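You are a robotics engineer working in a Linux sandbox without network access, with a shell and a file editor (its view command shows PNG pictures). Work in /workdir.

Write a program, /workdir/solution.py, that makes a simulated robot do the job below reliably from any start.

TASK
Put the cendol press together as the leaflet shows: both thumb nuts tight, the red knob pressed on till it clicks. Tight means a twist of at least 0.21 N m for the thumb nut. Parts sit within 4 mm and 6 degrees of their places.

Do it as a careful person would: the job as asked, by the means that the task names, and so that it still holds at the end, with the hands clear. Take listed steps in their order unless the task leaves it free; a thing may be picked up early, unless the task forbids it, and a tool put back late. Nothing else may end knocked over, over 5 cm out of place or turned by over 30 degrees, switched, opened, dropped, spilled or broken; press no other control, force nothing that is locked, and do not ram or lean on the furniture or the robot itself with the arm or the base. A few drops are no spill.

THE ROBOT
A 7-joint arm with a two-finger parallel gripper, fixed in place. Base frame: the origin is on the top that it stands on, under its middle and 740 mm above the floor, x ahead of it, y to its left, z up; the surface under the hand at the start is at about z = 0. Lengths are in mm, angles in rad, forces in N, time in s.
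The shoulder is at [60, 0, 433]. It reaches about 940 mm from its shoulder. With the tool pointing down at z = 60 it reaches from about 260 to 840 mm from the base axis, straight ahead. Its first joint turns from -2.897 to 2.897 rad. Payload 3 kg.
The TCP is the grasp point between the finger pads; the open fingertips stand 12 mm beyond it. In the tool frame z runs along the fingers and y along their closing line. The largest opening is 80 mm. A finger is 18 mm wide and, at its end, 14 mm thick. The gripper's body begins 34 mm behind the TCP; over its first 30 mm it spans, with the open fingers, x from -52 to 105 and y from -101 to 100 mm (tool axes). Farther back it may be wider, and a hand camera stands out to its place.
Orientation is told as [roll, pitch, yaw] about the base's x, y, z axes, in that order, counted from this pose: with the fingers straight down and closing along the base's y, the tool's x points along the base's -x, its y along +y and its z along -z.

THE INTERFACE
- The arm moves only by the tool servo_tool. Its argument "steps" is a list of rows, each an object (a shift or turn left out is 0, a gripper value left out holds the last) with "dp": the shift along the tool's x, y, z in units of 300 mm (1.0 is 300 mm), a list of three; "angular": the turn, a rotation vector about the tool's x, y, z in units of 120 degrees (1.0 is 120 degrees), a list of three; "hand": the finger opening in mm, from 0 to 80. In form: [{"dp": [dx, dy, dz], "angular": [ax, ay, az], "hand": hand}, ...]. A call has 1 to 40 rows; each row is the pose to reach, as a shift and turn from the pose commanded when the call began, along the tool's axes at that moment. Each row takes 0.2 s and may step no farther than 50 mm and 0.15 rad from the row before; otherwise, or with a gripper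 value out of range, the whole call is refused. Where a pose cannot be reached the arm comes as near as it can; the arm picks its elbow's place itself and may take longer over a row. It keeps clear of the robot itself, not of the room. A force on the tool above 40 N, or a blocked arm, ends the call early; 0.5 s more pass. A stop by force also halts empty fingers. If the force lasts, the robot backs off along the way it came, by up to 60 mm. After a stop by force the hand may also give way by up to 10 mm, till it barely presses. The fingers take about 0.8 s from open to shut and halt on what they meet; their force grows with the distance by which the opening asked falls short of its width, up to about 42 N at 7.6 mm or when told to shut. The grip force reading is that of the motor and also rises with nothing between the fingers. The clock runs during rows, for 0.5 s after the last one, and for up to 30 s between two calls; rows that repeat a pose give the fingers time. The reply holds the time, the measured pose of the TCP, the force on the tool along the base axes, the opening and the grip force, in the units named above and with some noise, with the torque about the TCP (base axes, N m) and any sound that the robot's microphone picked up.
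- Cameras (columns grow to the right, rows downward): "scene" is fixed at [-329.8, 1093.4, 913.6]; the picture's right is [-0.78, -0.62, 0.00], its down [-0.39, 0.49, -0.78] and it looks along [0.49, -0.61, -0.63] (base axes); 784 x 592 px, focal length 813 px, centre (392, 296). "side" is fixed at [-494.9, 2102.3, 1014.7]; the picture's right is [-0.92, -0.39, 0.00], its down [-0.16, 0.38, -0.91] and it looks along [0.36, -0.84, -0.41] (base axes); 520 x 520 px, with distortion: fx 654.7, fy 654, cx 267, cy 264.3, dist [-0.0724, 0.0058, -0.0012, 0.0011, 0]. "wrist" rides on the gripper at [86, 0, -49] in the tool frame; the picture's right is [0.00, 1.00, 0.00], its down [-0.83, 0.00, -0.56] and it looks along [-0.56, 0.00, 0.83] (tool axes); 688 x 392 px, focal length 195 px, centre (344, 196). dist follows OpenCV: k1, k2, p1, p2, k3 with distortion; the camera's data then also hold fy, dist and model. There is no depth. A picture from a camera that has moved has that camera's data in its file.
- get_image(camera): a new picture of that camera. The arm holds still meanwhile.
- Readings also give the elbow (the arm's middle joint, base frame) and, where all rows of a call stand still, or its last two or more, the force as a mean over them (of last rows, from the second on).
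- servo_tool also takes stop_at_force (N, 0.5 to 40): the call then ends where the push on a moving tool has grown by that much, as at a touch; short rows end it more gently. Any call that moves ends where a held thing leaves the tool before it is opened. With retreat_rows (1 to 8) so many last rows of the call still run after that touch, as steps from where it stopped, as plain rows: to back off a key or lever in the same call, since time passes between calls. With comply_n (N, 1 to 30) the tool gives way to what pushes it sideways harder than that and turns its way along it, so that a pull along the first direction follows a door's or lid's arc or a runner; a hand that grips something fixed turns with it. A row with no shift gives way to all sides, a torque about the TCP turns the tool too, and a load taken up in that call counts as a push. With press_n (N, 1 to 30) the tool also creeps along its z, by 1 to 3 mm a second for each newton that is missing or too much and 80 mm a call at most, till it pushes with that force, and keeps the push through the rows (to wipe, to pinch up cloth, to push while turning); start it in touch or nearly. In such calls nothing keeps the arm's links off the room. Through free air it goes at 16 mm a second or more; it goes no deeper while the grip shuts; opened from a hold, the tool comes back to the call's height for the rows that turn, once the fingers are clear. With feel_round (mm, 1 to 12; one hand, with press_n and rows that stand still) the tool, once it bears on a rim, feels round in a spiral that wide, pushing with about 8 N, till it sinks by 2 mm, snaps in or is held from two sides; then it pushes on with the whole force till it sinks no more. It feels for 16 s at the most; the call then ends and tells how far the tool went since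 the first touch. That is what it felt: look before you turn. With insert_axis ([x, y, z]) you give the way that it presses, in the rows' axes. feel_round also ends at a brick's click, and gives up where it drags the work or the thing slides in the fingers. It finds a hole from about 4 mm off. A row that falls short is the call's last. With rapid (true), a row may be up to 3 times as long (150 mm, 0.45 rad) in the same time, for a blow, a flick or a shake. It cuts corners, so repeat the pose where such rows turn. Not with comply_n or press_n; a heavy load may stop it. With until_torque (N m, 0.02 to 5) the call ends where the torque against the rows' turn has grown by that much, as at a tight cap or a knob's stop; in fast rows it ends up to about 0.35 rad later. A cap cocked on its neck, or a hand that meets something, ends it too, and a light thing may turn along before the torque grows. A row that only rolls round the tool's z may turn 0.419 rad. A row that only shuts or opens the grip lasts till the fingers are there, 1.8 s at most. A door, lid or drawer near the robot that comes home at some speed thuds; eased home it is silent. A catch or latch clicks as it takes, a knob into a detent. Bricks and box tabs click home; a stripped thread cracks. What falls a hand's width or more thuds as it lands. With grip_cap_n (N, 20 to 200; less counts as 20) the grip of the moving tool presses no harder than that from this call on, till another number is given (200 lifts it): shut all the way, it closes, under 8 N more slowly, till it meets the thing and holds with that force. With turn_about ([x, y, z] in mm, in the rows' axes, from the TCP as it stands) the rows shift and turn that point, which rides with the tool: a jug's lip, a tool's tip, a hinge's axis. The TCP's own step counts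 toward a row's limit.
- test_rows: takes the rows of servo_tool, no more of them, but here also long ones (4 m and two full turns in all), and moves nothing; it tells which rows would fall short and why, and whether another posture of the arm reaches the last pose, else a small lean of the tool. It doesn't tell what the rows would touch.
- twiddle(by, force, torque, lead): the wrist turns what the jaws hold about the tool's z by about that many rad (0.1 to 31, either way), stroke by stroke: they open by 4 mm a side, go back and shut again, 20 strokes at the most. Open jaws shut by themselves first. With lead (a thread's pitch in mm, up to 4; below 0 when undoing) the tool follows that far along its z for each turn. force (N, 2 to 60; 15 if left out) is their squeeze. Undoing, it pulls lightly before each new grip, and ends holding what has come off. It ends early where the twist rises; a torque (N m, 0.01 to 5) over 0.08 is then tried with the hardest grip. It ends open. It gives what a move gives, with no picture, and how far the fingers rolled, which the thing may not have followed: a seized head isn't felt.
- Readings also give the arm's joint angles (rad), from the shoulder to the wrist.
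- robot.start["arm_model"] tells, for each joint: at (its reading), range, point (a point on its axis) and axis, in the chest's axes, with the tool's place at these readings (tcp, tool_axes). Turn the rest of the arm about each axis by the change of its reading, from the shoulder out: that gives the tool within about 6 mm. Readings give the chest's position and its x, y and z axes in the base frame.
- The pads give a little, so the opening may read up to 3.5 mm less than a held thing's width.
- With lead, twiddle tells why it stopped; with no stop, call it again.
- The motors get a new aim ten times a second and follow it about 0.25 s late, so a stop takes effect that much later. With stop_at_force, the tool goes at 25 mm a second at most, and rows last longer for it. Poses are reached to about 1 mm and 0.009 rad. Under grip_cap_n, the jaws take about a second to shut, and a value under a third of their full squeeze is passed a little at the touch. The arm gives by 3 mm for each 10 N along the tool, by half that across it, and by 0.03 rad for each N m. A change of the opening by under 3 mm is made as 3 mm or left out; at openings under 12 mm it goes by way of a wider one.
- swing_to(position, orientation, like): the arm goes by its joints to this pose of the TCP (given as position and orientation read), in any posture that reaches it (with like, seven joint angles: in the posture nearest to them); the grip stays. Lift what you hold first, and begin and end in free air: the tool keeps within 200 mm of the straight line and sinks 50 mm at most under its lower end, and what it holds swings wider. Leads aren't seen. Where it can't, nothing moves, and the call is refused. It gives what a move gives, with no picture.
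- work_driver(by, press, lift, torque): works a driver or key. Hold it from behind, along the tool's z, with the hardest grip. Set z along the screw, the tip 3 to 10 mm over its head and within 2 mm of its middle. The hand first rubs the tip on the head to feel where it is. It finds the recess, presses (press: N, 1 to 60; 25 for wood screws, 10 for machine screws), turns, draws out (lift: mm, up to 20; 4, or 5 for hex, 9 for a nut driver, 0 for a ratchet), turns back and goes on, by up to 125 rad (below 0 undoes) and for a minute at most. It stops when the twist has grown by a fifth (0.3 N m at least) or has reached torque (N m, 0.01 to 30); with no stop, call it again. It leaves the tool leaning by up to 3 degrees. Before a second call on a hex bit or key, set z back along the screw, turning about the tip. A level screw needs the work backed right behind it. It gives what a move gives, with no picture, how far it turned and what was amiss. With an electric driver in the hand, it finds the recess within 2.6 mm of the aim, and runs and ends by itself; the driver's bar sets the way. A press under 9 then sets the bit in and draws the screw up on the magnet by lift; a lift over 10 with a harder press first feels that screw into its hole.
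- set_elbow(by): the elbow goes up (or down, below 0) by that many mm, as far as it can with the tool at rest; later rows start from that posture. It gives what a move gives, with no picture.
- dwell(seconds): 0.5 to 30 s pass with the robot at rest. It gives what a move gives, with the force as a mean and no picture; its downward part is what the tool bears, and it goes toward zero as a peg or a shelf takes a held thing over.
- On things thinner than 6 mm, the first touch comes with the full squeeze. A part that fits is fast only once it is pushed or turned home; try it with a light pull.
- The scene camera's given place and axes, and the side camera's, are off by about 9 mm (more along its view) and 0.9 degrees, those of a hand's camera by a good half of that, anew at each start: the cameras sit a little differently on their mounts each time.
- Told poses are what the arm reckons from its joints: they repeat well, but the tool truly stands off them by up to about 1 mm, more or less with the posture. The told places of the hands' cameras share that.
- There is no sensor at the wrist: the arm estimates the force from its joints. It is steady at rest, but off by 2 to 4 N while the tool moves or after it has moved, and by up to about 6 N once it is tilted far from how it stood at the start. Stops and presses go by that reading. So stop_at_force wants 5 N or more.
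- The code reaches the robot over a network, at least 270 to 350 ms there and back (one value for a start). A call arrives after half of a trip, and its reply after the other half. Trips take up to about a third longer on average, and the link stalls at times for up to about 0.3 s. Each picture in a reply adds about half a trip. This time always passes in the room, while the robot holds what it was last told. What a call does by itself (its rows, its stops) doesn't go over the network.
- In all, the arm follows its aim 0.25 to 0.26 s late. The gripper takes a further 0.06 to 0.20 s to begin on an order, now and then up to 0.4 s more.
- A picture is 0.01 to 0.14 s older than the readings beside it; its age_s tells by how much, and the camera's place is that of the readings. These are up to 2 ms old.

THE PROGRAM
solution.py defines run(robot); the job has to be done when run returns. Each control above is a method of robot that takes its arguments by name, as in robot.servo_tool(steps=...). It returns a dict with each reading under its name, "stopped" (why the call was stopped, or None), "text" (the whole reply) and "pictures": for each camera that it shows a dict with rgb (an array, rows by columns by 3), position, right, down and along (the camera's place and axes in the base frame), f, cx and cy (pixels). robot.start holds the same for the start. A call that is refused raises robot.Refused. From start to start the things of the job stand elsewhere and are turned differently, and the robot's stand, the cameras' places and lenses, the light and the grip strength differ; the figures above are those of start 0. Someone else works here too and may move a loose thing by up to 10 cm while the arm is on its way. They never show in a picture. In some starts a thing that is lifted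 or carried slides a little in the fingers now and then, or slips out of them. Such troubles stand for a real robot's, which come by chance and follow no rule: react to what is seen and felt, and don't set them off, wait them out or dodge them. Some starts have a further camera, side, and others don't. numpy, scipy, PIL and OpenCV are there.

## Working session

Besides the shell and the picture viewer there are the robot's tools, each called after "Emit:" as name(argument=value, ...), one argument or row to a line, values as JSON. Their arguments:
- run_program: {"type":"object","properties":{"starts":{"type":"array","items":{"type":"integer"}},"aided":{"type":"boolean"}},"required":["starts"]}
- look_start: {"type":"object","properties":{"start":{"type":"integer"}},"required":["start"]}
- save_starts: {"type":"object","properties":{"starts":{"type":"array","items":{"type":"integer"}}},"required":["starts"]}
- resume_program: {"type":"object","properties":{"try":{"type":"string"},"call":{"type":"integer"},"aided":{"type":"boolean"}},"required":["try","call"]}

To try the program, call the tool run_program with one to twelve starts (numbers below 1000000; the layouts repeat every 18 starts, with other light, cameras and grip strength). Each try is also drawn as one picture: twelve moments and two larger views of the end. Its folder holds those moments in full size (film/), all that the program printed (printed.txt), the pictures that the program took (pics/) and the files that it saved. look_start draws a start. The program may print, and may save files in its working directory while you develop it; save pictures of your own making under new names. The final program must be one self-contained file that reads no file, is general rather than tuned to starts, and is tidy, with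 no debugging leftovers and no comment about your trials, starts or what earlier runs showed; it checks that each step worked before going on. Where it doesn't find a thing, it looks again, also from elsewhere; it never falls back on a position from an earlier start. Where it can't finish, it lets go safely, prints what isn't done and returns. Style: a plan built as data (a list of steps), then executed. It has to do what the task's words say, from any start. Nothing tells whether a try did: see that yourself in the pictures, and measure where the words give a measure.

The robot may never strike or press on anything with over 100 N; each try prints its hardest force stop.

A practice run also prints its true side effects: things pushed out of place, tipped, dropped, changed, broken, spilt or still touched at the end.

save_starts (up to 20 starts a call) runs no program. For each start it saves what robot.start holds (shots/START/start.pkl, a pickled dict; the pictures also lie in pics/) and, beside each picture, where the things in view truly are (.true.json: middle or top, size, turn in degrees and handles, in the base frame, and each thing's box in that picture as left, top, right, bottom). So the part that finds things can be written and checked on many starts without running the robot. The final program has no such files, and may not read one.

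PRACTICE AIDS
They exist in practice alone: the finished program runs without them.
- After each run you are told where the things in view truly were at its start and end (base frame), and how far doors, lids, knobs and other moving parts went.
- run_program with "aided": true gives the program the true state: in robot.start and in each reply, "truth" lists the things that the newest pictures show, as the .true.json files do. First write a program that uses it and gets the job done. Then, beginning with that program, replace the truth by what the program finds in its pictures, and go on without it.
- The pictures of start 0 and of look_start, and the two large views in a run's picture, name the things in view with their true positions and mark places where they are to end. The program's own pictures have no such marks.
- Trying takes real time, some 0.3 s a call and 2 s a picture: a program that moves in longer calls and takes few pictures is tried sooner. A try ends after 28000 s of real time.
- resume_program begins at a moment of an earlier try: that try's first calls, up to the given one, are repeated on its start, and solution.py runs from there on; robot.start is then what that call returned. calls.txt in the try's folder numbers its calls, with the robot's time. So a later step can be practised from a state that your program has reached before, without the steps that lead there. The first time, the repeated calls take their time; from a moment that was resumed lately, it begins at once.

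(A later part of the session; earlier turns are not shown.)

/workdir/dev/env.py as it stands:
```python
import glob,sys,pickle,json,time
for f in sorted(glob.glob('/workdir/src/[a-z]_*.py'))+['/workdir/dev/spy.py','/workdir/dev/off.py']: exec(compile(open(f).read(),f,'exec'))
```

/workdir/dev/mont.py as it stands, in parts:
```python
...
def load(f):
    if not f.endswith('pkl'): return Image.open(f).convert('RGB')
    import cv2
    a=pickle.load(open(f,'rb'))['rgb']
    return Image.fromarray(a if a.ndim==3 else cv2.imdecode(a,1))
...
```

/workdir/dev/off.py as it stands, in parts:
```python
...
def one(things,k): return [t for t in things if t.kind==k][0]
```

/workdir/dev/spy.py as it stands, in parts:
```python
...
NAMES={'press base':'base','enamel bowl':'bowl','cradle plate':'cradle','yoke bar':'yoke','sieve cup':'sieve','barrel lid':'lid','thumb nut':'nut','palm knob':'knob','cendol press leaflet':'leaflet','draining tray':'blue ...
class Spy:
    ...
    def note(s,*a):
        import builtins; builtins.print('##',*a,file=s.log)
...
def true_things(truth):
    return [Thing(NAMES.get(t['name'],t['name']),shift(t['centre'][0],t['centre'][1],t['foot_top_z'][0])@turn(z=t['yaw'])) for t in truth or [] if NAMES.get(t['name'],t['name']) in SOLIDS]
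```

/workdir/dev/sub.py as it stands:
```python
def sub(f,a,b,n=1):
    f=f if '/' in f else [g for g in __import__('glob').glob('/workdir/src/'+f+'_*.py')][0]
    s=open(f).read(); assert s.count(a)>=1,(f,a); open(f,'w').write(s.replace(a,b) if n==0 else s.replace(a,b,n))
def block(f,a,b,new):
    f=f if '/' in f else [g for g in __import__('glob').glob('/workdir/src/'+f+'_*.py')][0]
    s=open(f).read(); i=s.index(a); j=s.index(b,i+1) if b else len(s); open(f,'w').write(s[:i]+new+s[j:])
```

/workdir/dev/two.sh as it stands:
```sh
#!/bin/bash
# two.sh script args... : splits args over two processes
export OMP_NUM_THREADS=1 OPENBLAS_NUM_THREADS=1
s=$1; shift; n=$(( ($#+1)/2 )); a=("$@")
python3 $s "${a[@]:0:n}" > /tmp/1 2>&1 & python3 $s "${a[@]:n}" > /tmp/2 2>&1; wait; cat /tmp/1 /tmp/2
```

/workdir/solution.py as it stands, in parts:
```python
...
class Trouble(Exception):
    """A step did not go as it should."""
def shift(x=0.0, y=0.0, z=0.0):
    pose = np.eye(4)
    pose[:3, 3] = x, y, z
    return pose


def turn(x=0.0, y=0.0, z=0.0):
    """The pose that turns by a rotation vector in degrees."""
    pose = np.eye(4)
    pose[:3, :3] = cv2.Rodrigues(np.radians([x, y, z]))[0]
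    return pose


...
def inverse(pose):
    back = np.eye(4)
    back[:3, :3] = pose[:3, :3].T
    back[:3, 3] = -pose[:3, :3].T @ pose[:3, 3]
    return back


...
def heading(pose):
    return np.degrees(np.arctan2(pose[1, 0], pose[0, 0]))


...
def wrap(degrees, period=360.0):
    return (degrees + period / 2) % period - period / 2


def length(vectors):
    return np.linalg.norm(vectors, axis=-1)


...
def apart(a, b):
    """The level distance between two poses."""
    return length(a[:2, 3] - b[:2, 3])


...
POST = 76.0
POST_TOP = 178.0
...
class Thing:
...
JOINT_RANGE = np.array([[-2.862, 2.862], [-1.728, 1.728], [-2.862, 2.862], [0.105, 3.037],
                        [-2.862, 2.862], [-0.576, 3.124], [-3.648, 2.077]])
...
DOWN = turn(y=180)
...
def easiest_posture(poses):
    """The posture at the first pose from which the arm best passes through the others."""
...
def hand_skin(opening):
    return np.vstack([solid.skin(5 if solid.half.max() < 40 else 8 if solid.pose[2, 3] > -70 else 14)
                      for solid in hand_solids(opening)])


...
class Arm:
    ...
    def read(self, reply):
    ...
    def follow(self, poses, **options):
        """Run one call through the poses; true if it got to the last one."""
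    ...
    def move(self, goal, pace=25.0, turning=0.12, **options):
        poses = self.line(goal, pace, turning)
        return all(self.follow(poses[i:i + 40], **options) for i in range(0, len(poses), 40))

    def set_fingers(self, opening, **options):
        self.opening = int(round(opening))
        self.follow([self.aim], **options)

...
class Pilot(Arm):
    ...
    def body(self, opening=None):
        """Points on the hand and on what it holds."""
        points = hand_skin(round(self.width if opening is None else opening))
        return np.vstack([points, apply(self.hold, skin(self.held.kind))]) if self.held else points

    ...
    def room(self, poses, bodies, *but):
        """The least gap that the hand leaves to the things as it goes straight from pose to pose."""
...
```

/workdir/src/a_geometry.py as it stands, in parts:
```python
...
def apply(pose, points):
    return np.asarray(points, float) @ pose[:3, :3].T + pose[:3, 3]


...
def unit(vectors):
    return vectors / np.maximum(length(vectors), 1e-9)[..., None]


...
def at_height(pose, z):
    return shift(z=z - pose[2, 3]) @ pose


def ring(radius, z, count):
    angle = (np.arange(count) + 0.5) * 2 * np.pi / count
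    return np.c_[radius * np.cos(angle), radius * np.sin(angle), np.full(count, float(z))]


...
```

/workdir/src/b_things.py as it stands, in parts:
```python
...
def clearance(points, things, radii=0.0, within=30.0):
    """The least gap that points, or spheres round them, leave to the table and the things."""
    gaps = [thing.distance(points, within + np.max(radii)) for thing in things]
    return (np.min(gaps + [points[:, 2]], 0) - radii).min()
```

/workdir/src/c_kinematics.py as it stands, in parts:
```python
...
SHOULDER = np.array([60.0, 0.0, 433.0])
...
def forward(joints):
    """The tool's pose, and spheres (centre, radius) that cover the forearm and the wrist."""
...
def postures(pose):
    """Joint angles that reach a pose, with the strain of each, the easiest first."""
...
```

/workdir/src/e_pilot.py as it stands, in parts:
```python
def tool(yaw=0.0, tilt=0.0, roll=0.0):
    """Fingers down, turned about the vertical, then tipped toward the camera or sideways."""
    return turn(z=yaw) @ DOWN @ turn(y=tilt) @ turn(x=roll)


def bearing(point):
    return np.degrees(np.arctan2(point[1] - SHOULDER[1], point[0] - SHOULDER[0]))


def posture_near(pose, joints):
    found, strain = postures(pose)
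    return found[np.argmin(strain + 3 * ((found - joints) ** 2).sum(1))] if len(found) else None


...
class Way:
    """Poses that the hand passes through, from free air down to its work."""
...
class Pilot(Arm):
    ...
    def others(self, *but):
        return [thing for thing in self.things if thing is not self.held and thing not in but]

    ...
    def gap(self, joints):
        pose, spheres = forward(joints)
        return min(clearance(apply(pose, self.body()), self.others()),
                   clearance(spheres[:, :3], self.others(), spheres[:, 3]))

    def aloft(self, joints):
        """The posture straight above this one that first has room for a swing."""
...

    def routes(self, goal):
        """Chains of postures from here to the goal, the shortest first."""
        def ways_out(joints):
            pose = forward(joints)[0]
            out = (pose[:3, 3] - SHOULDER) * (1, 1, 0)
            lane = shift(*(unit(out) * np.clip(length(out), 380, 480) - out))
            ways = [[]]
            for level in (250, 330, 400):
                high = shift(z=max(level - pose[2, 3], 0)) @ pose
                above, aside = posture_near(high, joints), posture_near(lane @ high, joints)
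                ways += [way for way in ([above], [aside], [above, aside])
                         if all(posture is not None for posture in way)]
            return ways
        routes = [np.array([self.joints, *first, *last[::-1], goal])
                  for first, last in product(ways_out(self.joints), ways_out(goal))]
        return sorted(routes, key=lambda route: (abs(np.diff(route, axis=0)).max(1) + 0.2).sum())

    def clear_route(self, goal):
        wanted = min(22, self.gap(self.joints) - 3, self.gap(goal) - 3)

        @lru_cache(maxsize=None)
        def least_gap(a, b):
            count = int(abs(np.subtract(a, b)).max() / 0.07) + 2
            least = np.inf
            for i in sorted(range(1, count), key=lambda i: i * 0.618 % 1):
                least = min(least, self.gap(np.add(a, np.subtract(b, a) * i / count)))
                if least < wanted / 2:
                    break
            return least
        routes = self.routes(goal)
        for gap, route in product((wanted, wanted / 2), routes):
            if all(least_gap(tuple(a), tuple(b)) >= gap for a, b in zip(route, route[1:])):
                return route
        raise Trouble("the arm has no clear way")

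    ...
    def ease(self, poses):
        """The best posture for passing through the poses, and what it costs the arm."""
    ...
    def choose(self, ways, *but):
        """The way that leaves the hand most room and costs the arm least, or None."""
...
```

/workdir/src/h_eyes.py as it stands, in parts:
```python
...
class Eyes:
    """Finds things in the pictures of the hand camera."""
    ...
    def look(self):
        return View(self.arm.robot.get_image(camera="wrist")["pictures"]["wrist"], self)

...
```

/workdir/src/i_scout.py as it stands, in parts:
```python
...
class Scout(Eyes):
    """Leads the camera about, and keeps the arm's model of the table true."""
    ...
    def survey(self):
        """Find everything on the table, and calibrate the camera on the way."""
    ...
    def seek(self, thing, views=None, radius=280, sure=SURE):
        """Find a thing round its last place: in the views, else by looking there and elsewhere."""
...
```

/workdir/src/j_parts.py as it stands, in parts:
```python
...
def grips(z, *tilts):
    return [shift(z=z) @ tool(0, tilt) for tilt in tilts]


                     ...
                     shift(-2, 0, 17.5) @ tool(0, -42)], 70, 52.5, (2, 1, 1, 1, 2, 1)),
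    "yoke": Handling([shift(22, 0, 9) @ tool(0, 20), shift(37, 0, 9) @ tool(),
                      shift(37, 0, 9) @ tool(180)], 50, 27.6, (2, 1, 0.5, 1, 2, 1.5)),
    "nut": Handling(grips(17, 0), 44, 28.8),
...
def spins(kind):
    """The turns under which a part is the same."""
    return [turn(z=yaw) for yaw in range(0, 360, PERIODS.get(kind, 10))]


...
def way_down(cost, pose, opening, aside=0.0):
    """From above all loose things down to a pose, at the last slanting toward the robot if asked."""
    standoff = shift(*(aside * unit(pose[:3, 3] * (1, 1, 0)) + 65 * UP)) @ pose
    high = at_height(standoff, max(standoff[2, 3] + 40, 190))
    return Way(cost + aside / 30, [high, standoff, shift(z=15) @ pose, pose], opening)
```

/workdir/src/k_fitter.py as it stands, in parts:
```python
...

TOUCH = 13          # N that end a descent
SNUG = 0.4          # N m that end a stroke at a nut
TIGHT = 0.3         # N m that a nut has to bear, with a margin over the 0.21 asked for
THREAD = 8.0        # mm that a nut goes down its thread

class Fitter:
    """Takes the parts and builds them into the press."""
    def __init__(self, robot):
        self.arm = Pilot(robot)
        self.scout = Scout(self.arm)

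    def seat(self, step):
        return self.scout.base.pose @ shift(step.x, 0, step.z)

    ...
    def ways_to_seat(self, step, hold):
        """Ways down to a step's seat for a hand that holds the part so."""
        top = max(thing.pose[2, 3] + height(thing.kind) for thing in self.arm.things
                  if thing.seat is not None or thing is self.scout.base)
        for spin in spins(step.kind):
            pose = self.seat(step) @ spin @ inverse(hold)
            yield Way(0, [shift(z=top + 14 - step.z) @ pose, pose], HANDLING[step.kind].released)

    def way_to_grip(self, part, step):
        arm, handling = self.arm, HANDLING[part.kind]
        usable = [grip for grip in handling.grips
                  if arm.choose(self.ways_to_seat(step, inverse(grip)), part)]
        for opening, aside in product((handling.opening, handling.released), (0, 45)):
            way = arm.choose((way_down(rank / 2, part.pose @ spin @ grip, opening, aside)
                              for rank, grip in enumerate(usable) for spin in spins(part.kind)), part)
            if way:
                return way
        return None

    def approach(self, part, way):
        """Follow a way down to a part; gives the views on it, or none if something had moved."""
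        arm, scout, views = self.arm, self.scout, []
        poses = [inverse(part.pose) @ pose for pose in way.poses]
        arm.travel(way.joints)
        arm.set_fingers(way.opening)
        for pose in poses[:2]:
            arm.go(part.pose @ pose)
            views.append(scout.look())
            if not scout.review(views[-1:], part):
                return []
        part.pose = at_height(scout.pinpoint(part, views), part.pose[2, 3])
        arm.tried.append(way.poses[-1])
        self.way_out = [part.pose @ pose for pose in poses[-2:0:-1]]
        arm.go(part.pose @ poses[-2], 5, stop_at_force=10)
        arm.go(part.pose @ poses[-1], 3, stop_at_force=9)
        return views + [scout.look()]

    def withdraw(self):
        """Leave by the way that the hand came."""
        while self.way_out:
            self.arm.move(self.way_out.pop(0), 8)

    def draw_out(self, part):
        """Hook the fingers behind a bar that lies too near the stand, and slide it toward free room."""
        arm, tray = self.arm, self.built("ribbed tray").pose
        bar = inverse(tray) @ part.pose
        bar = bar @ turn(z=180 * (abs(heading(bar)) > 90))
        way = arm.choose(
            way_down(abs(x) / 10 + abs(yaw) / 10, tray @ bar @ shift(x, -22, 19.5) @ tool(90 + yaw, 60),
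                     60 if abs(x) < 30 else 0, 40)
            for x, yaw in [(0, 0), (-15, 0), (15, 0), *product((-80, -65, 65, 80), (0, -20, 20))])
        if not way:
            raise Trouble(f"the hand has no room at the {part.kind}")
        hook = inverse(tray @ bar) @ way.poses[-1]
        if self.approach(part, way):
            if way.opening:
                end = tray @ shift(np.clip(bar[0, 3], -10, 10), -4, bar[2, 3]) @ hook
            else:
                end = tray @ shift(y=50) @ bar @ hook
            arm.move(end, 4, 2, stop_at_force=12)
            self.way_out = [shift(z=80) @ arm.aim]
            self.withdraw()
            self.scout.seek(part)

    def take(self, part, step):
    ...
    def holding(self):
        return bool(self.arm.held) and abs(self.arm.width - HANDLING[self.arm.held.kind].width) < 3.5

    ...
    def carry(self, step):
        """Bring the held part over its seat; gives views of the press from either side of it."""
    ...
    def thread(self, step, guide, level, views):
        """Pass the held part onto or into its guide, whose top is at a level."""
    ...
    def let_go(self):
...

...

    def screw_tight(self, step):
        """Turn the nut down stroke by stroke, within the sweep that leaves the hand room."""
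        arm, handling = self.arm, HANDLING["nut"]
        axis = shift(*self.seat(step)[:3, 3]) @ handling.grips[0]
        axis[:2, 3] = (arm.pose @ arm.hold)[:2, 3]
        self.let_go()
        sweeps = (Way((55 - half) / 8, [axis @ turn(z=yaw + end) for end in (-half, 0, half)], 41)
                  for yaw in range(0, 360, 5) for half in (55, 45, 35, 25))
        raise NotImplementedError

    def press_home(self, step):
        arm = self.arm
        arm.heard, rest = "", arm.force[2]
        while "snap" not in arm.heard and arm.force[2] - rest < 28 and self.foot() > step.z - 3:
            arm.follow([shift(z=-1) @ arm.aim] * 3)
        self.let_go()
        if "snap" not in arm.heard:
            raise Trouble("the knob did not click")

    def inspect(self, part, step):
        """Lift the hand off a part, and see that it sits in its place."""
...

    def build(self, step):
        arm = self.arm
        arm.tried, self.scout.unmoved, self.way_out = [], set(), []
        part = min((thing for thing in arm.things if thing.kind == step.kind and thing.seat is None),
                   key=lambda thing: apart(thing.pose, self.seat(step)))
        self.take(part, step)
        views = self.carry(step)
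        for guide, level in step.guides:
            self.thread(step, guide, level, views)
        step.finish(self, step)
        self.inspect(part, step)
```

```bash
cd /workdir && python3 - <<'E'
exec(open('/workdir/dev/sub.py').read())
block('k','    def withdraw(','    def draw_out','''    def withdraw(self):
        """Rise straight off the work, then leave by the way that the hand came."""
        arm = self.arm
        poses, self.way_out = [pose for pose in self.way_out if pose[2, 3] > arm.aim[2, 3]], []
        for pose in [at_height(arm.aim, first[2, 3]) for first in poses[:1]] + poses[1:]:
            arm.move(pose, 8)

''')
sub('k','''        self.scout = Scout(self.arm)
''','''        self.scout = Scout(self.arm)
        self.way_out = []
''')
sub('k','''            yield Way(0, [shift(z=top + 14 - step.z) @ pose, pose], HANDLING[step.kind].released)''','''            askew = abs(pose[:3, 0] @ self.seat(step)[:3, 1])
            yield Way(3 * askew * (step.kind == "nut"), [shift(z=top + 14 - step.z) @ pose, pose],
                      HANDLING[step.kind].released)''')
sub('k','''                arm.tried.append(way.poses[-1])
                return views''','''                arm.tried.append(way.poses[-1])
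                self.way_out = [above]
                return views''')
block('k','    def screw_tight(','    def press_home','''    def sweep(self, pose, sense, nut):
        """How far the open hand can roll one way round a nut, in degrees."""
        arm, low = self.arm, shift(z=-THREAD) @ pose
        for angle in range(0, sense * 90, sense * 5):
            wrist = arm.joints[6] + np.radians(angle + sense * 12)
            if (not JOINT_RANGE[6, 0] < wrist < JOINT_RANGE[6, 1]
                    or arm.room([low @ turn(z=angle + sense * 5)], arm.body(), nut) < 4):
                break
        return angle

    def twist_borne(self, idle):
        """Turn a snug nut on in small steps; gives the twist that it bears, less the idle reading."""
        twists = []
        for _ in range(5):
            self.arm.follow([self.arm.aim @ turn(z=2)])
            twists.append(self.arm.twist - idle)
        NOTE("twists", np.array(twists), idle)  # DEV
        return np.median(twists)

    def screw_tight(self, step):
        """Turn the nut down stroke by stroke. The pads slip before the thread takes harm."""
        arm, nut, handling = self.arm, self.arm.held, HANDLING["nut"]
        self.let_go()
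        grip = (shift(*nut.pose[:2, 3], step.z + THREAD) @ turn(z=heading(arm.aim @ DOWN))
                @ handling.grips[0])
        back, ahead = self.sweep(grip, -1, nut), self.sweep(grip, 1, nut)
        turned, squeeze, idle, snug = 0.0, 25, [arm.twist], False

        def at(angle):
            return shift(z=-min(THREAD, PITCH * turned / 360)) @ grip @ turn(z=angle)
        while turned < 1.8 * 360 * THREAD / PITCH:
            arm.go(at(back), turning=12)
            arm.set_fingers(0, grip_cap_n=squeeze)
            turned += ahead - back
            if snug:
                twist, snug = self.twist_borne(np.median(idle)), False
                squeeze += 8 * (twist > TIGHT / 2)
            else:
                twist, snug = 0, not arm.move(at(ahead), turning=6, until_torque=SNUG)
                idle.append(arm.twist)
            arm.set_fingers(handling.released, grip_cap_n=200)
            if twist > TIGHT:
                print(f"The nut bears {twist:.2f} N m.")
                nut.pose = at_height(nut.pose, step.z)
                return
        raise Trouble("the nut does not come tight")

''')
sub('k','''THREAD = 8.0 ''','''PITCH = 1.25
THREAD = 8.0 ''')
block('k','    def build(',None,'''    def recover(self, part):
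        """Get clear after a mishap, and find the part again unless it is still in the hand."""
        arm = self.arm
        if not self.holding():
            arm.held = None
            arm.set_fingers(HANDLING[part.kind].released)
        self.withdraw()
        if not arm.held:
            self.scout.seek(part)

    def build(self, step):
        """Do one step of the plan, in several attempts if need be."""
        arm = self.arm
        arm.tried, self.scout.unmoved = [], set()
        part = min((thing for thing in arm.things if thing.kind == step.kind and thing.seat is None),
                   key=lambda thing: apart(thing.pose, self.seat(step)))
        for attempts_left in range(ATTEMPTS - 1, -1, -1):
            try:
                if not arm.held:
                    self.take(part, step)
                views = self.carry(step)
                for guide, level in step.guides:
                    self.thread(step, guide, level, views)
                step.finish(self, step)
                self.inspect(part, step)
                return self.withdraw()
            except Trouble as trouble:
                if not attempts_left:
                    raise
                print(f"Trying again: {trouble}.")
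                self.recover(part)


''')
sub('k','TOUCH = 13 ','ATTEMPTS = 3\nTOUCH = 13 ')
E
cat > src/l_plan.py <<'E'
# ------------------------------------------------------------------------------------- the plan

@dataclass
class Step:
    kind: str
    x: float            # the part's place along the base
    z: float            # the height of its foot there
    guides: list        # what it passes onto on its way down, and the height of that thing's top
    finish: callable


PLAN = [
    Step("bowl", 0, 18, [("base", 24)], Fitter.set_down),
    Step("cradle", 0, 70, [("post", POST_TOP)], Fitter.set_down),
    Step("spacer", -POST, 78, [("post", POST_TOP)], Fitter.set_down),
    Step("spacer", POST, 78, [("post", POST_TOP)], Fitter.set_down),
    Step("sieve", 0, 71, [("cradle", 78)], Fitter.set_down),
    Step("barrel", 0, 82, [("sieve", 92)], Fitter.set_down),
    Step("plunger", 0, 82, [("barrel", 142)], Fitter.set_down),
    Step("lid", 0, 136, [("plunger", 230), ("barrel", 142)], Fitter.set_down),
    Step("yoke", 0, 152, [("plunger", 230), ("post", POST_TOP)], Fitter.set_down),
    Step("nut", -POST, 164, [("post", POST_TOP)], Fitter.screw_tight),
    Step("nut", POST, 164, [("post", POST_TOP)], Fitter.screw_tight),
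    Step("knob", 0, 223, [("plunger", 230)], Fitter.press_home),
]


def run(robot):
    fitter, undone = Fitter(robot), list(PLAN)
    try:
        fitter.scout.survey()
        while undone:
            fitter.build(undone[0])
            print(f"The {undone.pop(0).kind} is in place.")
        print("The press is assembled.")
    except (Trouble, robot.Refused) as trouble:
        print(f"Stopping: {trouble}. Not fitted: {', '.join(step.kind for step in undone)}.")
E
cat > dev/tail.py <<'E'
def NOTE(*a):
    if 'SPY' in globals(): SPY.note(*a)
def ERR(kind,pose):
    T=true_things(SPY.truth) if 'SPY' in globals() else []
    if kind=='post': T=[Thing('post',t.pose@shift(x)) for t in T if t.kind=='base' for x in(-POST,POST)]
    T=[t for t in T if t.kind==kind]
    if not T: return None
    t=min(T,key=lambda t:apart(t.pose,pose))
    return np.r_[(pose-t.pose)[:3,3],[wrap(heading(pose)-heading(t.pose),PERIODS[kind])] if kind in PERIODS else []].round(1)
_run=run
def run(robot):
    import sys,traceback
    spy=Spy(robot); look=Eyes.look; build=Fitter.build; cur={'k':'survey','old':[]}
    def look2(self):
        f=sys._getframe(1)
        while f.f_code.co_name.startswith('<'): f=f.f_back
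        a=self.arm; spy.tag=cur['k']+'_'+f.f_code.co_name
        spy.extra=dict(mount=self.mount,told=self.told_mount,grey=getattr(self,'grey',None),hold=a.hold,held=a.things.index(a.held) if a.held else None,things=[(t.kind,t.pose,t.seat) for t in a.things])
        v=look(self)
        for t in spy.truth or []:
            k=NAMES.get(t['name'],t['name']); c=np.array(t['centre']); same=[o for o in cur['old'] if o[0]==k]
            if len(same)<(2 if k in('nut','spacer') else 1) and all(length(o[1]-c)>5 for o in same): cur['old'].append([k,c]); continue
            o=min(same,key=lambda o:length(o[1]-c))
            if length(o[1]-c)>3:
                if k!=cur['k'] or not a.held: spy.note('MOVED',k,o[1],c,'tilt',t['tilt'])
                if len(same)>1: o=[q for q in same if not any(length(q[1]-u['centre'])<3 for u in spy.truth if u is not t)]; o=min(o or same,key=lambda o:length(o[1]-c))
                o[1]=c
        return v
    def build2(self,step):
        cur['k']=step.kind; spy.note('STEP',step.kind,step.x,'cpu',round(_time.process_time())); return build(self,step)
    Eyes.look=look2; Fitter.build=build2
    import builtins
    globals()['print']=lambda *a:(builtins.print('>>',*a,file=spy.log),'is in place' in str(a[0]) or builtins.print(*a))
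    try: _run(spy)
    except Exception: print(traceback.format_exc()[-700:])
E
cat > dev/mk.sh <<'E'
#!/bin/bash
cd /workdir; cat src/[a-z]_*.py dev/spy.py dev/tail.py > solution.py; python3 -m py_compile solution.py && wc -l solution.py
E
chmod +x dev/mk.sh; dev/mk.sh; sed -i "s#'/workdir/dev/spy.py',#'/workdir/dev/spy.py','/workdir/dev/tail.py',#" dev/env.py
cat > dev/plantest.py <<'E'
exec(open('/workdir/dev/vis.py').read())
fitted=pickle.load(open('/workdir/dev/fitted.pkl','rb'))
for s in map(int,sys.argv[1:]):
    class R: start=pickle.load(open(f'/workdir/shots/{s}/start.pkl','rb'))
    F=Fitter(R); arm=F.arm; arm.things+=[Thing(k,p) for k,p in fitted[s]]; F.scout.base=one(arm.things,'base'); arm.things.append(Thing('fence',one(arm.things,'leaflet').pose@shift(y=97)))
    out=[]; t0=time.time()
    for st in PLAN:
        part=min((t for t in arm.things if t.kind==st.kind and t.seat is None),key=lambda t:apart(t.pose,F.seat(st)))
        w=F.way_to_grip(part,st)
        if not w and st.kind=='yoke':
            got=[]; F.approach=lambda p,w:got.append(w)
            try: F.draw_out(part); h=inverse(one(arm.things,'ribbed tray').pose)@got[0].poses[-1]; out.append(f'HOOK x{h[0,3]:.0f} r{arm.room(got[0].poses,hand_skin(got[0].opening)):.1f}')
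            except Trouble: out.append('NOHOOK')
            part.pose=one(arm.things,'ribbed tray').pose@shift(0,-8,19); w=F.way_to_grip(part,st)
        if w:
            hold=inverse(w.poses[-1])@part.pose; r=arm.room(w.poses,hand_skin(w.opening),part); e=easiest_posture(w.poses)[1]
            p=arm.choose(F.ways_to_seat(st,hold),part); r2=arm.room(p.poses,hand_skin(p.opening),part); arm.joints=p.joints
            out.append(f'{st.kind[:3]}{"("+str(w.cost)+")" if w.cost else ""} {r:.0f}/{r2:.0f}'+(f' e{e:.0f}' if e>2 else ''))
        else: out.append(st.kind+' NONE')
        part.seat=shift(st.x,0,st.z); part.pose=F.seat(st)
    print(s,'|'.join(out),f'{time.time()-t0:.0f}s',flush=True)
E
dev/two.sh dev/plantest.py {0..17}
```

```text
1628 solution.py
0 bow 14/14|cra(3.0) 8/2 e4|spa 13/6|spa(1.0) 14/7|sie(0.5) 3/2|bar 14/14|plu 14/14|lid(0.5) 11/5|HOOK x-0 r1.8|yok 5/7 e3|nut 5/8 e3|nut 5/8 e3|kno(0.5) 2/14 14s
1 bow 14/14|cra 10/14 e3|spa(1.0) 12/7|spa 14/6|sie(0.5) 3/2|bar 14/14|plu 14/14|lid(0.5) 11/5|HOOK x0 r1.8|yok 5/7 e2|nut 5/8|nut 5/8|kno 10/14 13s
2 bow 14/14|cra 8/14 e2|spa 14/6|spa 14/6|sie 3/3|bar 14/11|plu 14/14|lid(0.5) 11/5|HOOK x0 r1.4|yok 5/7 e2|nut NONE|nut 5/8|kno 9/14 11s
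3 bow 14/14|cra 10/14 e3|spa(1.0) 14/7|spa 14/6|sie 3/3|bar 14/14|plu 14/14|lid(0.5) 11/5|HOOK x0 r1.8|yok 5/7 e2|nut 5/8 e2|nut NONE|kno 5/14 13s
4 bow 14/14|cra(1.5) 8/11 e4|spa 14/6|spa 14/6|sie(0.5) 3/2|bar 14/14|plu 14/14|lid(0.5) 11/5|HOOK x0 r1.8|yok 5/7 e3|nut 5/8 e3|nut NONE|kno 10/14 14s
5 bow 14/14|cra(1.5) 8/11 e4|spa 13/6|spa 14/6|sie(0.5) 3/2|bar 14/14|plu 14/14|lid(0.5) 11/5|HOOK x0 r1.8|yok 5/7 e3|nut 5/8 e2|nut NONE|kno 7/14 14s
6 bow 14/14|cra(0.5) 6/14 e2|spa 14/6|spa 14/6|sie 2/3|bar 14/11|plu 14/14|lid(0.5) 11/5|HOOK x15 r1.8|yok 5/7 e2|nut 5/8|nut 5/8|kno 9/14 13s
7 bow 14/14|cra(1.5) 6/11 e3|spa(1.0) 14/7|spa 14/6|sie 3/3|bar 14/14|plu 14/14|lid(0.5) 11/5|NOHOOK|yoke NONE|nut 5/8|nut 5/8|kno 10/14 13s
8 bow 14/14|cra(1.0) 3/11 e4|spa 14/6|spa 14/6|sie(0.5) 3/2|bar 14/14|plu 14/14|lid(0.5) 11/5|HOOK x0 r1.8|yok 5/7 e3|nut 5/8 e3|nut 5/8 e3|kno 10/14 14s
9 bow 14/14|cra 10/14 e4|spa(1.0) 14/7|spa 14/6|sie 3/3|bar 14/14|plu 14/14|lid(0.5) 11/5|HOOK x0 r1.8|yok 5/7 e3|nut 5/8 e3|nut NONE|kno 8/14 12s
10 bow 14/14|cra(0.5) 10/14 e3|spa 14/6|spa 14/6|sie 6/3|bar 14/14|plu 14/14|lid(0.5) 9/5|HOOK x0 r1.8|yok 5/7 e2|nut 5/8 e2|nut 5/8 e2|kno 9/14 11s
11 bow 14/14|cra(2.0) 9/5 e3|spa 14/6|spa 14/6|sie 3/3|bar 14/11|plu 14/14|lid(0.5) 11/5|HOOK x1 r1.8|yok 5/7 e2|nut 5/8 e2|nut NONE|kno 9/14 11s
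12 bow 14/14|cra(0.5) 5/14 e4|spa 14/6|spa 14/6|sie(0.5) 5/2|bar 14/14|plu 14/14|lid(0.5) 11/5|HOOK x-1 r1.8|yok 5/7 e3|nut 5/8 e3|nut 5/8 e3|kno 9/14 13s
13 bow 14/14|cra 9/14 e4|spa 14/6|spa 14/6|sie 6/3|bar 14/14|plu 14/14|lid(0.5) 11/5|HOOK x0 r1.8|yok 5/7 e3|nut 5/8|nut 5/8 e3|kno 10/14 12s
14 bow 11/14|cra 8/14 e4|spa 14/6|spa 14/6|sie 4/3|bar 14/14|plu 14/14|lid(0.5) 11/5|HOOK x0 r1.8|yok 5/7 e3|nut NONE|nut 5/8 e2|kno 10/14 12s
15 bow 12/14|cra 8/14 e2|spa 14/6|spa 14/6|sie 3/3|bar 14/14|plu 14/14|lid(0.5) 11/5|HOOK x13 r1.8|yok 5/7 e2|nut 5/8|nut 5/8|kno 5/14 13s
16 bow 14/14|cra(1.5) 7/11 e4|spa 14/6|spa 14/6|sie(0.5) 3/2|bar 14/14|plu 14/14|lid(0.5) 4/5|HOOK x0 r1.8|yok 5/7 e3|nut 5/8 e2|nut 5/8 e3|kno 10/14 14s
17 bow 13/14|cra(1.0) 10/11 e3|spa 14/6|spa 14/6|sie(0.5) 3/2|bar 14/14|plu 14/14|lid(0.5) 11/5|NOHOOK|yoke NONE|nut 5/8 e3|nut NONE|kno 5/14 14s
```

```bash
cd /workdir && cat > /tmp/t.py <<'E'
exec(open('/workdir/dev/vis.py').read())
fitted=pickle.load(open('/workdir/dev/fitted.pkl','rb'))
for s in (2,3,4): print([(k,p[:3,3]) for k,p in fitted[s] if k=='nut'])
for s in (7,17):
    class R: start=pickle.load(open(f'/workdir/shots/{s}/start.pkl','rb'))
    F=Fitter(R); arm=F.arm; arm.things+=[Thing(k,p) for k,p in fitted[s] if k in('base','yoke','ribbed tray','nut','leaflet')]
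    part=one(arm.things,'yoke'); tray=one(arm.things,'ribbed tray').pose; bar=tray@shift(0,-95,19)
    print(s,apply(bar,[(-92,0,0),(0,0,0),(92,0,0)]),one(arm.things,'base').pose[:3,3])
    for x,op in ((-85,0),(-70,0),(-40,0),(-30,80),(0,60),(30,80),(40,0),(70,0),(85,0)):
        res=[]
        for yaw,tilt in product((-40,-20,0,20,40) if not op else (0,),(20,40,50,60,66)):
            P=bar@shift(x,-22,19.5 if tilt>45 else 17)@tool(90+yaw,tilt)
            r=arm.room([P],hand_skin(op),part); 
            if r>0:
                w=way_down(0,P,op,40); res.append(f'{yaw},{tilt}:{r:.0f}/{arm.room(w.poses,hand_skin(op),part):.0f} e{easiest_posture([P])[1]:.0f}/{arm.ease(w.poses)[1]:.0f}')
        print(x,res)
E
python3 /tmp/t.py
```

```text
[('nut', array([ 212.33, -304.22,    4.  ])), ('nut', array([ 171.63, -342.81,    4.  ]))]
[('nut', array([360.23, -61.39,   4.  ])), ('nut', array([ 360.27, -117.56,    4.  ]))]
[('nut', array([355.85,  44.14,   4.  ])), ('nut', array([331.28,  -9.74,   4.  ]))]
7 [[ 206.98  -62.6    19.  ]
 [ 141.84 -127.57   19.  ]
 [  76.7  -192.54   19.  ]] [437.19  -8.87  -0.  ]
-85 ['20,50:9/9 e0/0', '40,50:9/9 e0/0']
-70 ['20,50:5/5 e0/0', '20,60:5/5 e0/0', '20,66:1/1 e0/0', '40,50:5/5 e0/0']
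-40 ['20,50:2/1 e0/0', '40,50:5/5 e0/1', '40,60:6/3 e0/1', '40,66:1/1 e0/0']
-30 []
0 []
30 []
40 ['-40,40:6/6 e0/1', '-40,50:10/5 e0/1', '-40,60:6/3 e0/0', '-40,66:1/1 e0/0', '-20,50:2/2 e0/0']
70 ['-40,40:2/2 e0/1', '-40,50:5/5 e0/0', '-20,40:2/2 e0/1', '-20,50:5/5 e0/1', '-20,60:5/5 e0/1', '-20,66:1/1 e0/1']
85 ['-40,40:7/7 e0/1', '-40,50:9/9 e0/0', '-20,40:8/8 e0/1', '-20,50:9/9 e0/1']
17 [[ 206.65  -61.86   19.  ]
 [ 141.61 -126.93   19.  ]
 [  76.57 -192.     19.  ]] [383.07 -15.87  -0.  ]
-85 ['40,50:1/-1 e0/inf']
-70 ['20,50:1/-1 e0/inf', '40,50:5/-0 e0/inf']
-40 ['20,50:1/1 e0/0', '40,50:4/-2 e0/inf', '40,60:6/-3 e0/inf', '40,66:1/-3 e0/inf']
-30 []
0 []
30 []
40 ['-40,40:5/5 e0/1', '-40,50:10/5 e0/1', '-40,60:6/3 e0/0', '-40,66:1/1 e0/0', '-20,50:1/1 e0/1']
70 ['-40,40:2/2 e0/1', '-40,50:5/5 e0/1', '-20,40:2/2 e0/1', '-20,50:5/5 e0/1', '-20,60:5/5 e0/1', '-20,66:1/1 e0/1']
85 ['-40,40:7/7 e0/1', '-40,50:9/9 e0/1', '-20,40:8/8 e0/1', '-20,50:9/9 e0/1']
```

```bash
cd /workdir && cat > /tmp/t.py <<'E'
exec(open('/workdir/dev/vis.py').read())
fitted=pickle.load(open('/workdir/dev/fitted.pkl','rb'))
for s in (3,):
    class R: start=pickle.load(open(f'/workdir/shots/{s}/start.pkl','rb'))
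    F=Fitter(R); arm=F.arm; arm.things+=[Thing(k,p) for k,p in fitted[s] if k in('base','ribbed tray','nut','leaflet')]
    for part in arm.things:
        if part.kind=='nut':
            print((inverse(one(arm.things,'ribbed tray').pose)@part.pose)[:3,3])
            for y in range(0,360,30):
                P=part.pose@turn(z=y)@HANDLING['nut'].grips[0]
                print(y,{t.kind:round(clearance(apply(P,hand_skin(44)),[t])) for t in arm.others(part)},round(easiest_posture([P])[1],1),round(arm.ease(way_down(0,P,44).poses)[1],1))
E
python3 /tmp/t.py
```

```text
[-27.9   74.86   4.  ]
0 {'stand': 9, 'base': 9, 'nut': 9, 'leaflet': 9, 'ribbed tray': 5} 0.0 2.9
30 {'stand': 9, 'base': 9, 'nut': 9, 'leaflet': 9, 'ribbed tray': 5} 0.0 2.5
60 {'stand': 9, 'base': 9, 'nut': 8, 'leaflet': 9, 'ribbed tray': 5} 0.0 2.5
90 {'stand': 9, 'base': 9, 'nut': 6, 'leaflet': 9, 'ribbed tray': 5} 0.0 2.5
120 {'stand': 9, 'base': 9, 'nut': 8, 'leaflet': 9, 'ribbed tray': 5} 0.0 2.9
150 {'stand': 9, 'base': 9, 'nut': 9, 'leaflet': 9, 'ribbed tray': 5} 0.0 3.0
180 {'stand': 9, 'base': 9, 'nut': 9, 'leaflet': 9, 'ribbed tray': 5} 0.0 3.1
210 {'stand': 9, 'base': 9, 'nut': 9, 'leaflet': 9, 'ribbed tray': 5} 0.0 3.2
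240 {'stand': 9, 'base': 9, 'nut': 8, 'leaflet': 9, 'ribbed tray': 5} 0.0 3.1
270 {'stand': 9, 'base': 9, 'nut': 6, 'leaflet': 9, 'ribbed tray': 5} 0.0 3.3
300 {'stand': 9, 'base': 9, 'nut': 8, 'leaflet': 9, 'ribbed tray': 5} 0.6 3.7
330 {'stand': 9, 'base': 9, 'nut': 9, 'leaflet': 9, 'ribbed tray': 5} 0.1 2.9
[28.28 74.89  4.  ]
0 {'stand': 9, 'base': 9, 'nut': 9, 'leaflet': 9, 'ribbed tray': 5} 0.0 1.6
30 {'stand': 9, 'base': 9, 'nut': 9, 'leaflet': 9, 'ribbed tray': 5} 0.0 1.6
60 {'stand': 9, 'base': 9, 'nut': 8, 'leaflet': 9, 'ribbed tray': 5} 0.0 1.5
90 {'stand': 9, 'base': 9, 'nut': 6, 'leaflet': 9, 'ribbed tray': 5} 0.0 1.6
120 {'stand': 9, 'base': 9, 'nut': 8, 'leaflet': 9, 'ribbed tray': 5} 0.0 1.7
150 {'stand': 9, 'base': 9, 'nut': 9, 'leaflet': 9, 'ribbed tray': 5} 0.0 1.8
180 {'stand': 9, 'base': 9, 'nut': 9, 'leaflet': 9, 'ribbed tray': 5} 0.0 2.0
210 {'stand': 9, 'base': 9, 'nut': 9, 'leaflet': 9, 'ribbed tray': 5} 0.0 2.1
240 {'stand': 9, 'base': 9, 'nut': 8, 'leaflet': 9, 'ribbed tray': 5} 0.0 2.2
270 {'stand': 9, 'base': 9, 'nut': 6, 'leaflet': 9, 'ribbed tray': 5} 0.1 2.3
300 {'stand': 9, 'base': 9, 'nut': 8, 'leaflet': 9, 'ribbed tray': 5} 0.2 2.5
330 {'stand': 9, 'base': 9, 'nut': 9, 'leaflet': 9, 'ribbed tray': 5} 0.0 1.9
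```

```bash
cd /workdir && sed 's/        else: out.append(st.kind+. NONE.)/        else:\n            out.append(st.kind+" NONE")\n            for w in list(F.ways_to_seat(st,inverse(HANDLING[st.kind].grips[0])))[::3]: print(w.poses[-1][:3,3],arm.room(w.poses,hand_skin(w.opening),part),easiest_posture(w.poses)[1],arm.ease(w.poses)[1])/' dev/plantest.py > /tmp/t.py; python3 /tmp/t.py 3
```

```text
[280.79  99.12 181.  ] 8.200609733428317 inf inf
[280.79  99.12 181.  ] 5.0 inf inf
[280.79  99.12 181.  ] 5.0 inf inf
[280.79  99.12 181.  ] -1.5384615384614904 inf inf
[280.79  99.12 181.  ] 5.0 inf inf
[280.79  99.12 181.  ] 5.0 inf inf
[280.79  99.12 181.  ] 8.200609733428317 inf inf
[280.79  99.12 181.  ] 5.0 inf inf
[280.79  99.12 181.  ] 5.0 inf inf
[280.79  99.12 181.  ] -1.5384615384614904 inf inf
[280.79  99.12 181.  ] 5.0 inf inf
[280.79  99.12 181.  ] 5.0 inf inf
3 bow 14/14|cra 10/14 e3|spa(1.0) 14/7|spa 14/6|sie 3/3|bar 14/14|plu 14/14|lid(0.5) 11/5|HOOK x0 r1.8|yok 5/7 e2|nut 5/8 e2|nut NONE|kno 5/14 13s
```

```bash
cd /workdir && cat > /tmp/t.py <<'E'
exec(open('/workdir/dev/vis.py').read())
fitted=pickle.load(open('/workdir/dev/fitted.pkl','rb'))
for s in range(18):
    class R: start=pickle.load(open(f'/workdir/shots/{s}/start.pkl','rb'))
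    F=Fitter(R); arm=F.arm; arm.things+=[Thing(k,p) for k,p in fitted[s] if k in('base','ribbed tray','leaflet')]
    b=F.scout.base=one(arm.things,'base')
    arm.things+=[Thing(st.kind,F.seat(st)) for st in PLAN[:9]]
    x=min((-76,76),key=lambda x:length((apply(b.pose,(x,0,0))-SHOULDER)[:2])); p=apply(b.pose,(x,0,0))
    r=length((p-SHOULDER)[:2]); seat=b.pose@turn(z=180*(x<0))@shift(76,0,168)
    print(s,round(r),round(wrap(heading(seat)+180-bearing(p))))
    if r<275:
      for tilt in (0,15,25,-15,-25):
        o=''
        for y in range(-90,270,10):
            P=seat@turn(z=y)@shift(z=17)@tool(0,tilt)
            e=easiest_posture([P])[1]
            o+='#' if arm.room([shift(z=-4)@P],hand_skin(41))<1.5 else '.' if e>9.4 else str(round(e))
        print('  %3d'%tilt,o)
E
python3 /tmp/t.py
```

```text
0 294 66
1 370 -47
2 254 -66
    0 ###2222222222222#####2222222222222##
   15 ##334443322211122#####1122#4#3332###
   25 #00112344243234564#####343###000####
  -15 ####11223433332#####345432111222222#
  -25 #####343211000#####01123543243235764
3 242 44
    0 ###2222222222222#####2222222222222##
   15 ##122221122112234#####4444#4#4433###
   25 #34577543343345322#####000###235####
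  -15 ####44444454322#####333221122112234#
  -25 #####001112345#####34687543343345322
4 281 39
5 273 52
    0 ###2222222222222#####2222222222222##
   15 ##111111211123222#####1111#1#2333###
   25 #12343212323221000#####000###112####
  -15 ####11112234322#####221111211123222#
  -25 #####000111235#####24543212323221000
6 220 17
    0 ###1111111111111#####1111111111111##
   15 ####33344333##211#####678.#8#6543###
   25 #5###8....####4335#####222###334####
  -15 ####67898876543#######34###333##211#
  -25 #####222222334#####4###8########4335
7 334 -60
8 299 53
9 258 -47
    0 ###2222222222222#####2222222222222##
   15 ##344433221111211#####2234#3#2222###
   25 #11223434322355432#####321###000####
  -15 ####22343322222#####443211122222211#
  -25 #####321100000#####12344334323465432
10 400 -60
11 229 -35
    0 ###1111111111111#####1111111111111##
   15 ##332223222333322#####2344#6#6776###
   25 #465434###67..76#######643###111####
  -15 ####23445688776#####321112223433322#
  -25 #####643221111#####465333###67##76##
12 352 -27
13 315 31
14 262 -24
    0 ###2222222222222#####2222222222222##
   15 ##443332111111112#####3322#2#2222###
   25 #12342422235432234#####100###000####
  -15 ####33222222222#####321112222211112#
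  -25 #####100000000#####34432422356432234
15 298 92
16 335 -71
17 277 58
```

```bash
cd /workdir && cat > /tmp/t.py <<'E'
exec(open('/workdir/dev/vis.py').read())
for z in (340,300,280,260,240,220,200,180,140,100,60):
    o=[]
    for r in (200,220,240,260,280,300,320):
        J,s=postures(shift(60+r,0,z)@tool())
        o.append(f'{s[0]:4.1f} q5{abs(J[0,4]):.1f} q6{J[0,5]:4.1f}' if len(s) else '       -         ')
    print(z,' | '.join(o))
J,s=postures(shift(60+220,0,181)@tool()); print(J[:3],s[:3])
E
python3 /tmp/t.py
```

```text
340        -          |        -          |        -          |  7.0 q50.7 q6 1.1 |  2.5 q50.0 q6 0.9 |  0.8 q50.0 q6 0.9 |  0.1 q50.0 q6 0.8
300        -          |        -          |        -          |        -          |  6.1 q50.7 q6 0.9 |  2.4 q50.0 q6 0.7 |  0.7 q50.0 q6 0.7
280        -          |        -          |        -          |        -          |  7.4 q50.9 q6 0.9 |  3.1 q50.1 q6 0.6 |  1.0 q50.0 q6 0.6
260  7.8 q52.8 q6-0.6 |  8.2 q52.8 q6-0.6 |        -          |        -          |        -          |  3.6 q50.4 q6 0.6 |  1.3 q50.0 q6 0.5
240  5.2 q52.6 q6-0.5 |  5.5 q52.6 q6-0.5 |  5.9 q52.6 q6-0.5 |  6.4 q52.6 q6-0.5 |  6.9 q52.7 q6-0.6 |  3.8 q50.6 q6 0.5 |  1.5 q50.0 q6 0.4
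220  3.3 q52.5 q6-0.4 |  3.6 q52.5 q6-0.5 |  4.0 q52.5 q6-0.5 |  4.4 q52.6 q6-0.5 |  4.9 q52.6 q6-0.5 |  3.5 q50.7 q6 0.4 |  1.5 q50.3 q6 0.4
200  1.9 q52.4 q6-0.4 |  2.1 q52.4 q6-0.4 |  2.4 q52.4 q6-0.4 |  2.8 q52.5 q6-0.4 |  3.3 q52.5 q6-0.5 |  3.0 q50.8 q6 0.4 |  1.4 q50.4 q6 0.3
180  1.3 q52.3 q6-0.3 |  1.2 q52.3 q6-0.3 |  1.4 q52.3 q6-0.4 |  1.7 q52.4 q6-0.4 |  2.1 q52.4 q6-0.4 |  2.4 q50.9 q6 0.3 |  1.1 q50.6 q6 0.2
140  0.9 q52.3 q6-0.1 |  0.7 q52.0 q6-0.1 |  0.6 q51.8 q6-0.2 |  0.8 q52.1 q6-0.3 |  0.9 q52.2 q6-0.3 |  0.6 q50.9 q6 0.1 |  0.3 q50.6 q6 0.1
100  1.8 q52.4 q6 0.1 |  1.4 q52.3 q6 0.0 |  1.1 q52.3 q6-0.0 |  0.8 q51.1 q6-0.3 |  0.2 q51.0 q6-0.2 |  0.1 q50.7 q6-0.2 |  0.0 q50.0 q6-0.1
60  3.0 q52.5 q6 0.2 |  2.4 q52.5 q6 0.1 |  1.9 q52.4 q6 0.1 |  1.1 q50.4 q6-0.4 |  0.1 q50.4 q6-0.3 |  0.0 q50.0 q6-0.3 |  0.0 q50.0 q6-0.2
[[-1.03  0.26  1.28  2.83  2.3  -0.34 -2.09]
 [-1.01  0.25  1.26  2.83  2.32 -0.33 -2.11]
 [-1.04  0.27  1.29  2.84  2.28 -0.34 -2.07]] [1.27 1.28 1.28]
```

```bash
cd /workdir && python3 - <<'E'
exec(open('/workdir/dev/sub.py').read())
block('k','        for spin in spins(step.kind):','    def way_to_grip','''        for spin, level in product(spins(step.kind), {top, max(step.guides[0][1], POST_TOP)}):
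            pose = self.seat(step) @ spin @ inverse(hold)
            askew = abs(pose[:3, 0] @ self.seat(step)[:3, 1])
            yield Way(3 * askew * (step.kind == "nut") + 2 * (level < top - 5),
                      [shift(z=level + 14 - step.z) @ pose, pose], HANDLING[step.kind].released)

''')
block('k','''        way = arm.choose(
            way_down(abs(x)''','        if not way:','''        both = [way_down(abs(x) / 10, tray @ bar @ shift(x, -22, 19.5) @ tool(90, 60), 60, 40)
                for x in (0, -15, 15)]
        one_end = [way_down(12, tray @ bar @ shift(x, -28, 18) @ tool(90 + yaw, 50), 0, 40)
                   for x, yaw in product((-70, 70), (0, -20, 20, -40, 40))]
        way = arm.choose(both + one_end)
''')
sub('dev/plantest.py',"arm.joints=p.joints","route(w.joints); arm.width=HANDLING[st.kind].width; arm.held,arm.hold=part,hold; route(p.joints); arm.held=None; arm.joints=posture_near(shift(z=40)@p.poses[-1],p.joints) if p.poses[0][2,3]<p.poses[1][2,3]+40 else p.joints")
sub('dev/plantest.py',"    out=[]; t0=time.time()\n","""    out=[]; t0=time.time()
    def route(j):
        arm.joints=arm.aloft(arm.joints)
        try:
            r=arm.clear_route(arm.aloft(j)); g=min(arm.gap(q) for a,b in zip(r,r[1:]) for q in np.linspace(a,b,20))
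            if g<15: out.append(f'gap{g:.0f}')
        except Trouble: out.append('NOROUTE')
        arm.joints=j
""")
E
dev/two.sh dev/plantest.py {0..17} | sed 's/bow.*|plu 14.14//'; grep -c NOROUTE /tmp/1 /tmp/2;  grep -o "gap[0-9]*|[a-z]*" /tmp/1 /tmp/2 | cut -d'|' -f2 | sort | uniq -c
```

```text
0 |lid(0.5) 11/5|HOOK x-0 r1.8|yok 5/7 e3|nut 5/8 e3|nut 5/8 e3|kno(0.5) 2/14 25s
1 |lid(0.5) 11/5|HOOK x0 r1.8|yok 5/7 e2|nut 5/8|nut 5/8|kno 10/14 21s
2 |lid(0.5) 11/5|HOOK x0 r1.4|yok 5/7 e2|NOROUTE|nut 5/8|NOROUTE|nut 5/8|kno 10/14 23s
3 |lid(0.5) 11/5|HOOK x0 r1.8|yok 5/7 e2|nut 5/8 e2|NOROUTE|nut 5/8|NOROUTE|kno 5/14 25s
4 |lid(0.5) 11/5|HOOK x0 r1.8|gap14|gap14|yok 5/7 e3|nut 5/8 e3|nut 5/8 e2|NOROUTE|kno 10/14 23s
5 |lid(0.5) 11/5|HOOK x0 r1.8|yok 5/7 e3|nut 5/8 e2|nut 5/8 e3|NOROUTE|kno 7/14 23s
6 |lid(0.5) 11/5|HOOK x15 r1.8|yok 5/7 e2|nut 5/8|nut 5/8|kno 9/14 21s
7 |lid(0.5) 11/5|HOOK x-70 r2.2|yoke NONE|nut 5/8|nut 5/8|kno 10/14 21s
8 |lid(0.5) 11/5|HOOK x0 r1.8|yok 5/7 e3|nut 5/8 e3|nut 5/8 e3|kno 10/14 24s
9 |lid(0.5) 11/5|HOOK x0 r1.8|yok 5/7 e3|nut 5/8 e3|nut 5/8|kno 10/14 23s
10 |lid(0.5) 9/5|HOOK x0 r1.8|yok 5/7 e2|nut 5/8 e2|nut 5/8 e2|kno 9/14 20s
11 |lid(0.5) 11/5|HOOK x1 r1.8|yok 5/7 e2|nut 5/8 e2|gap14|nut 5/8|NOROUTE|kno 9/14 22s
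12 |lid(0.5) 11/5|HOOK x-1 r1.8|yok 5/7 e3|nut 5/8 e3|nut 5/8 e3|kno 9/14 22s
13 |lid(0.5) 11/5|HOOK x0 r1.8|yok 5/7 e3|nut 5/8|nut 5/8 e3|kno 10/14 22s
14 |lid(0.5) 11/5|HOOK x0 r1.8|yok 5/7 e3|nut 5/8 e3|nut 5/8 e2|kno 10/14 21s
15 |lid(0.5) 11/5|HOOK x13 r1.8|yok 5/7 e2|nut 5/8|nut 5/8|kno 5/14 22s
16 |lid(0.5) 4/5|HOOK x0 r1.8|yok 5/7 e3|nut 5/8 e2|nut 5/8 e3|kno 10/14 22s
17 |lid(0.5) 11/5|HOOK x70 r2.2|yoke NONE|nut 5/8 e3|gap15|nut 5/8|NOROUTE|kno 5/14 27s
/tmp/1:4
/tmp/2:2
      8 gap
      2 nut
```

```bash
cd /workdir && python3 - <<'E'
exec(open('/workdir/dev/sub.py').read())
block('e','    def routes(','    def clear_route','''    def routes(self, goal, detours):
        """Chains of postures from here to the goal, the shortest first."""
        def ways_out(joints):
            pose = forward(joints)[0]
            out = (pose[:3, 3] - SHOULDER) * (1, 1, 0)
            lane = shift(*(unit(out) * np.clip(length(out), 380, 480) - out))
            ways = [[]]
            for level in (250, 400, 330):
                high = shift(z=max(level - pose[2, 3], 0)) @ pose
                above, aside = posture_near(high, joints), posture_near(lane @ high, joints)
                ways += [[above], [aside], [above, aside]]
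            for detour in detours:
                beside = posture_near(shift(*detour) @ pose, joints)
                ways += [[beside], [beside, aside]]
            return [way for way in ways if all(posture is not None for posture in way)]
        routes = [np.array([self.joints, *first, *last[::-1], goal])
                  for first, last in product(ways_out(self.joints), ways_out(goal))]
        return sorted(routes, key=lambda route: (abs(np.diff(route, axis=0)).max(1) + 0.2).sum())

''')
sub('e','''        routes = self.routes(goal)
        for gap, route in product((wanted, wanted / 2), routes):
            if all(least_gap(tuple(a), tuple(b)) >= gap for a, b in zip(route, route[1:])):
                return route
''','''        for detours in ([], ring(130, 0, 8)):
            for gap, route in product((wanted, wanted / 2), self.routes(goal, detours)):
                if all(least_gap(tuple(a), tuple(b)) >= gap for a, b in zip(route, route[1:])):
                    return route
''')
sub('j','''[shift(22, 0, 9) @ tool(0, 20), shift(37, 0, 9) @ tool(),
                      shift(37, 0, 9) @ tool(180)], 50''','''[shift(x, 0, 9) @ tool(0, tilt) for x, tilt in
                      ((22, 20), (18, 35), (37, 0), (34, 40))], 50''')
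sub('dev/plantest.py','shift(0,-8,19)','shift(0,-9,19)')
E
dev/two.sh dev/plantest.py 2 3 4 5 7 11 17 0| sed 's/bow.*|plu 14.14//'
```

```text
2 |lid(0.5) 11/5|HOOK x0 r1.4|yok 5/7 e2|gap13|nut 5/8|nut 5/8|kno 10/14 29s
3 |lid(0.5) 11/5|HOOK x0 r1.8|yok 5/7 e2|nut 5/8 e2|nut 5/8|kno 5/14 25s
4 |lid(0.5) 11/5|HOOK x0 r1.8|gap13|gap13|yok 5/7 e3|nut 5/8 e3|nut 5/8 e2|kno 10/14 24s
5 |lid(0.5) 11/5|HOOK x0 r1.8|yok 5/7 e3|nut 5/8 e2|nut 5/8 e3|kno 7/14 23s
7 |lid(0.5) 11/5|HOOK x-70 r2.2|yoke NONE|nut 5/8|nut 5/8|kno 10/14 21s
11 |lid(0.5) 11/5|HOOK x1 r1.8|yok 5/7 e2|nut 5/8 e2|gap14|nut 5/8|kno 9/14 22s
17 |lid(0.5) 11/5|HOOK x70 r2.2|yoke NONE|nut 5/8 e3|gap15|nut 5/8|kno 5/14 26s
0 |lid(0.5) 11/5|HOOK x-0 r1.8|yok 5/7 e3|nut 5/8 e3|nut 5/8 e3|kno(0.5) 2/14 25s
```

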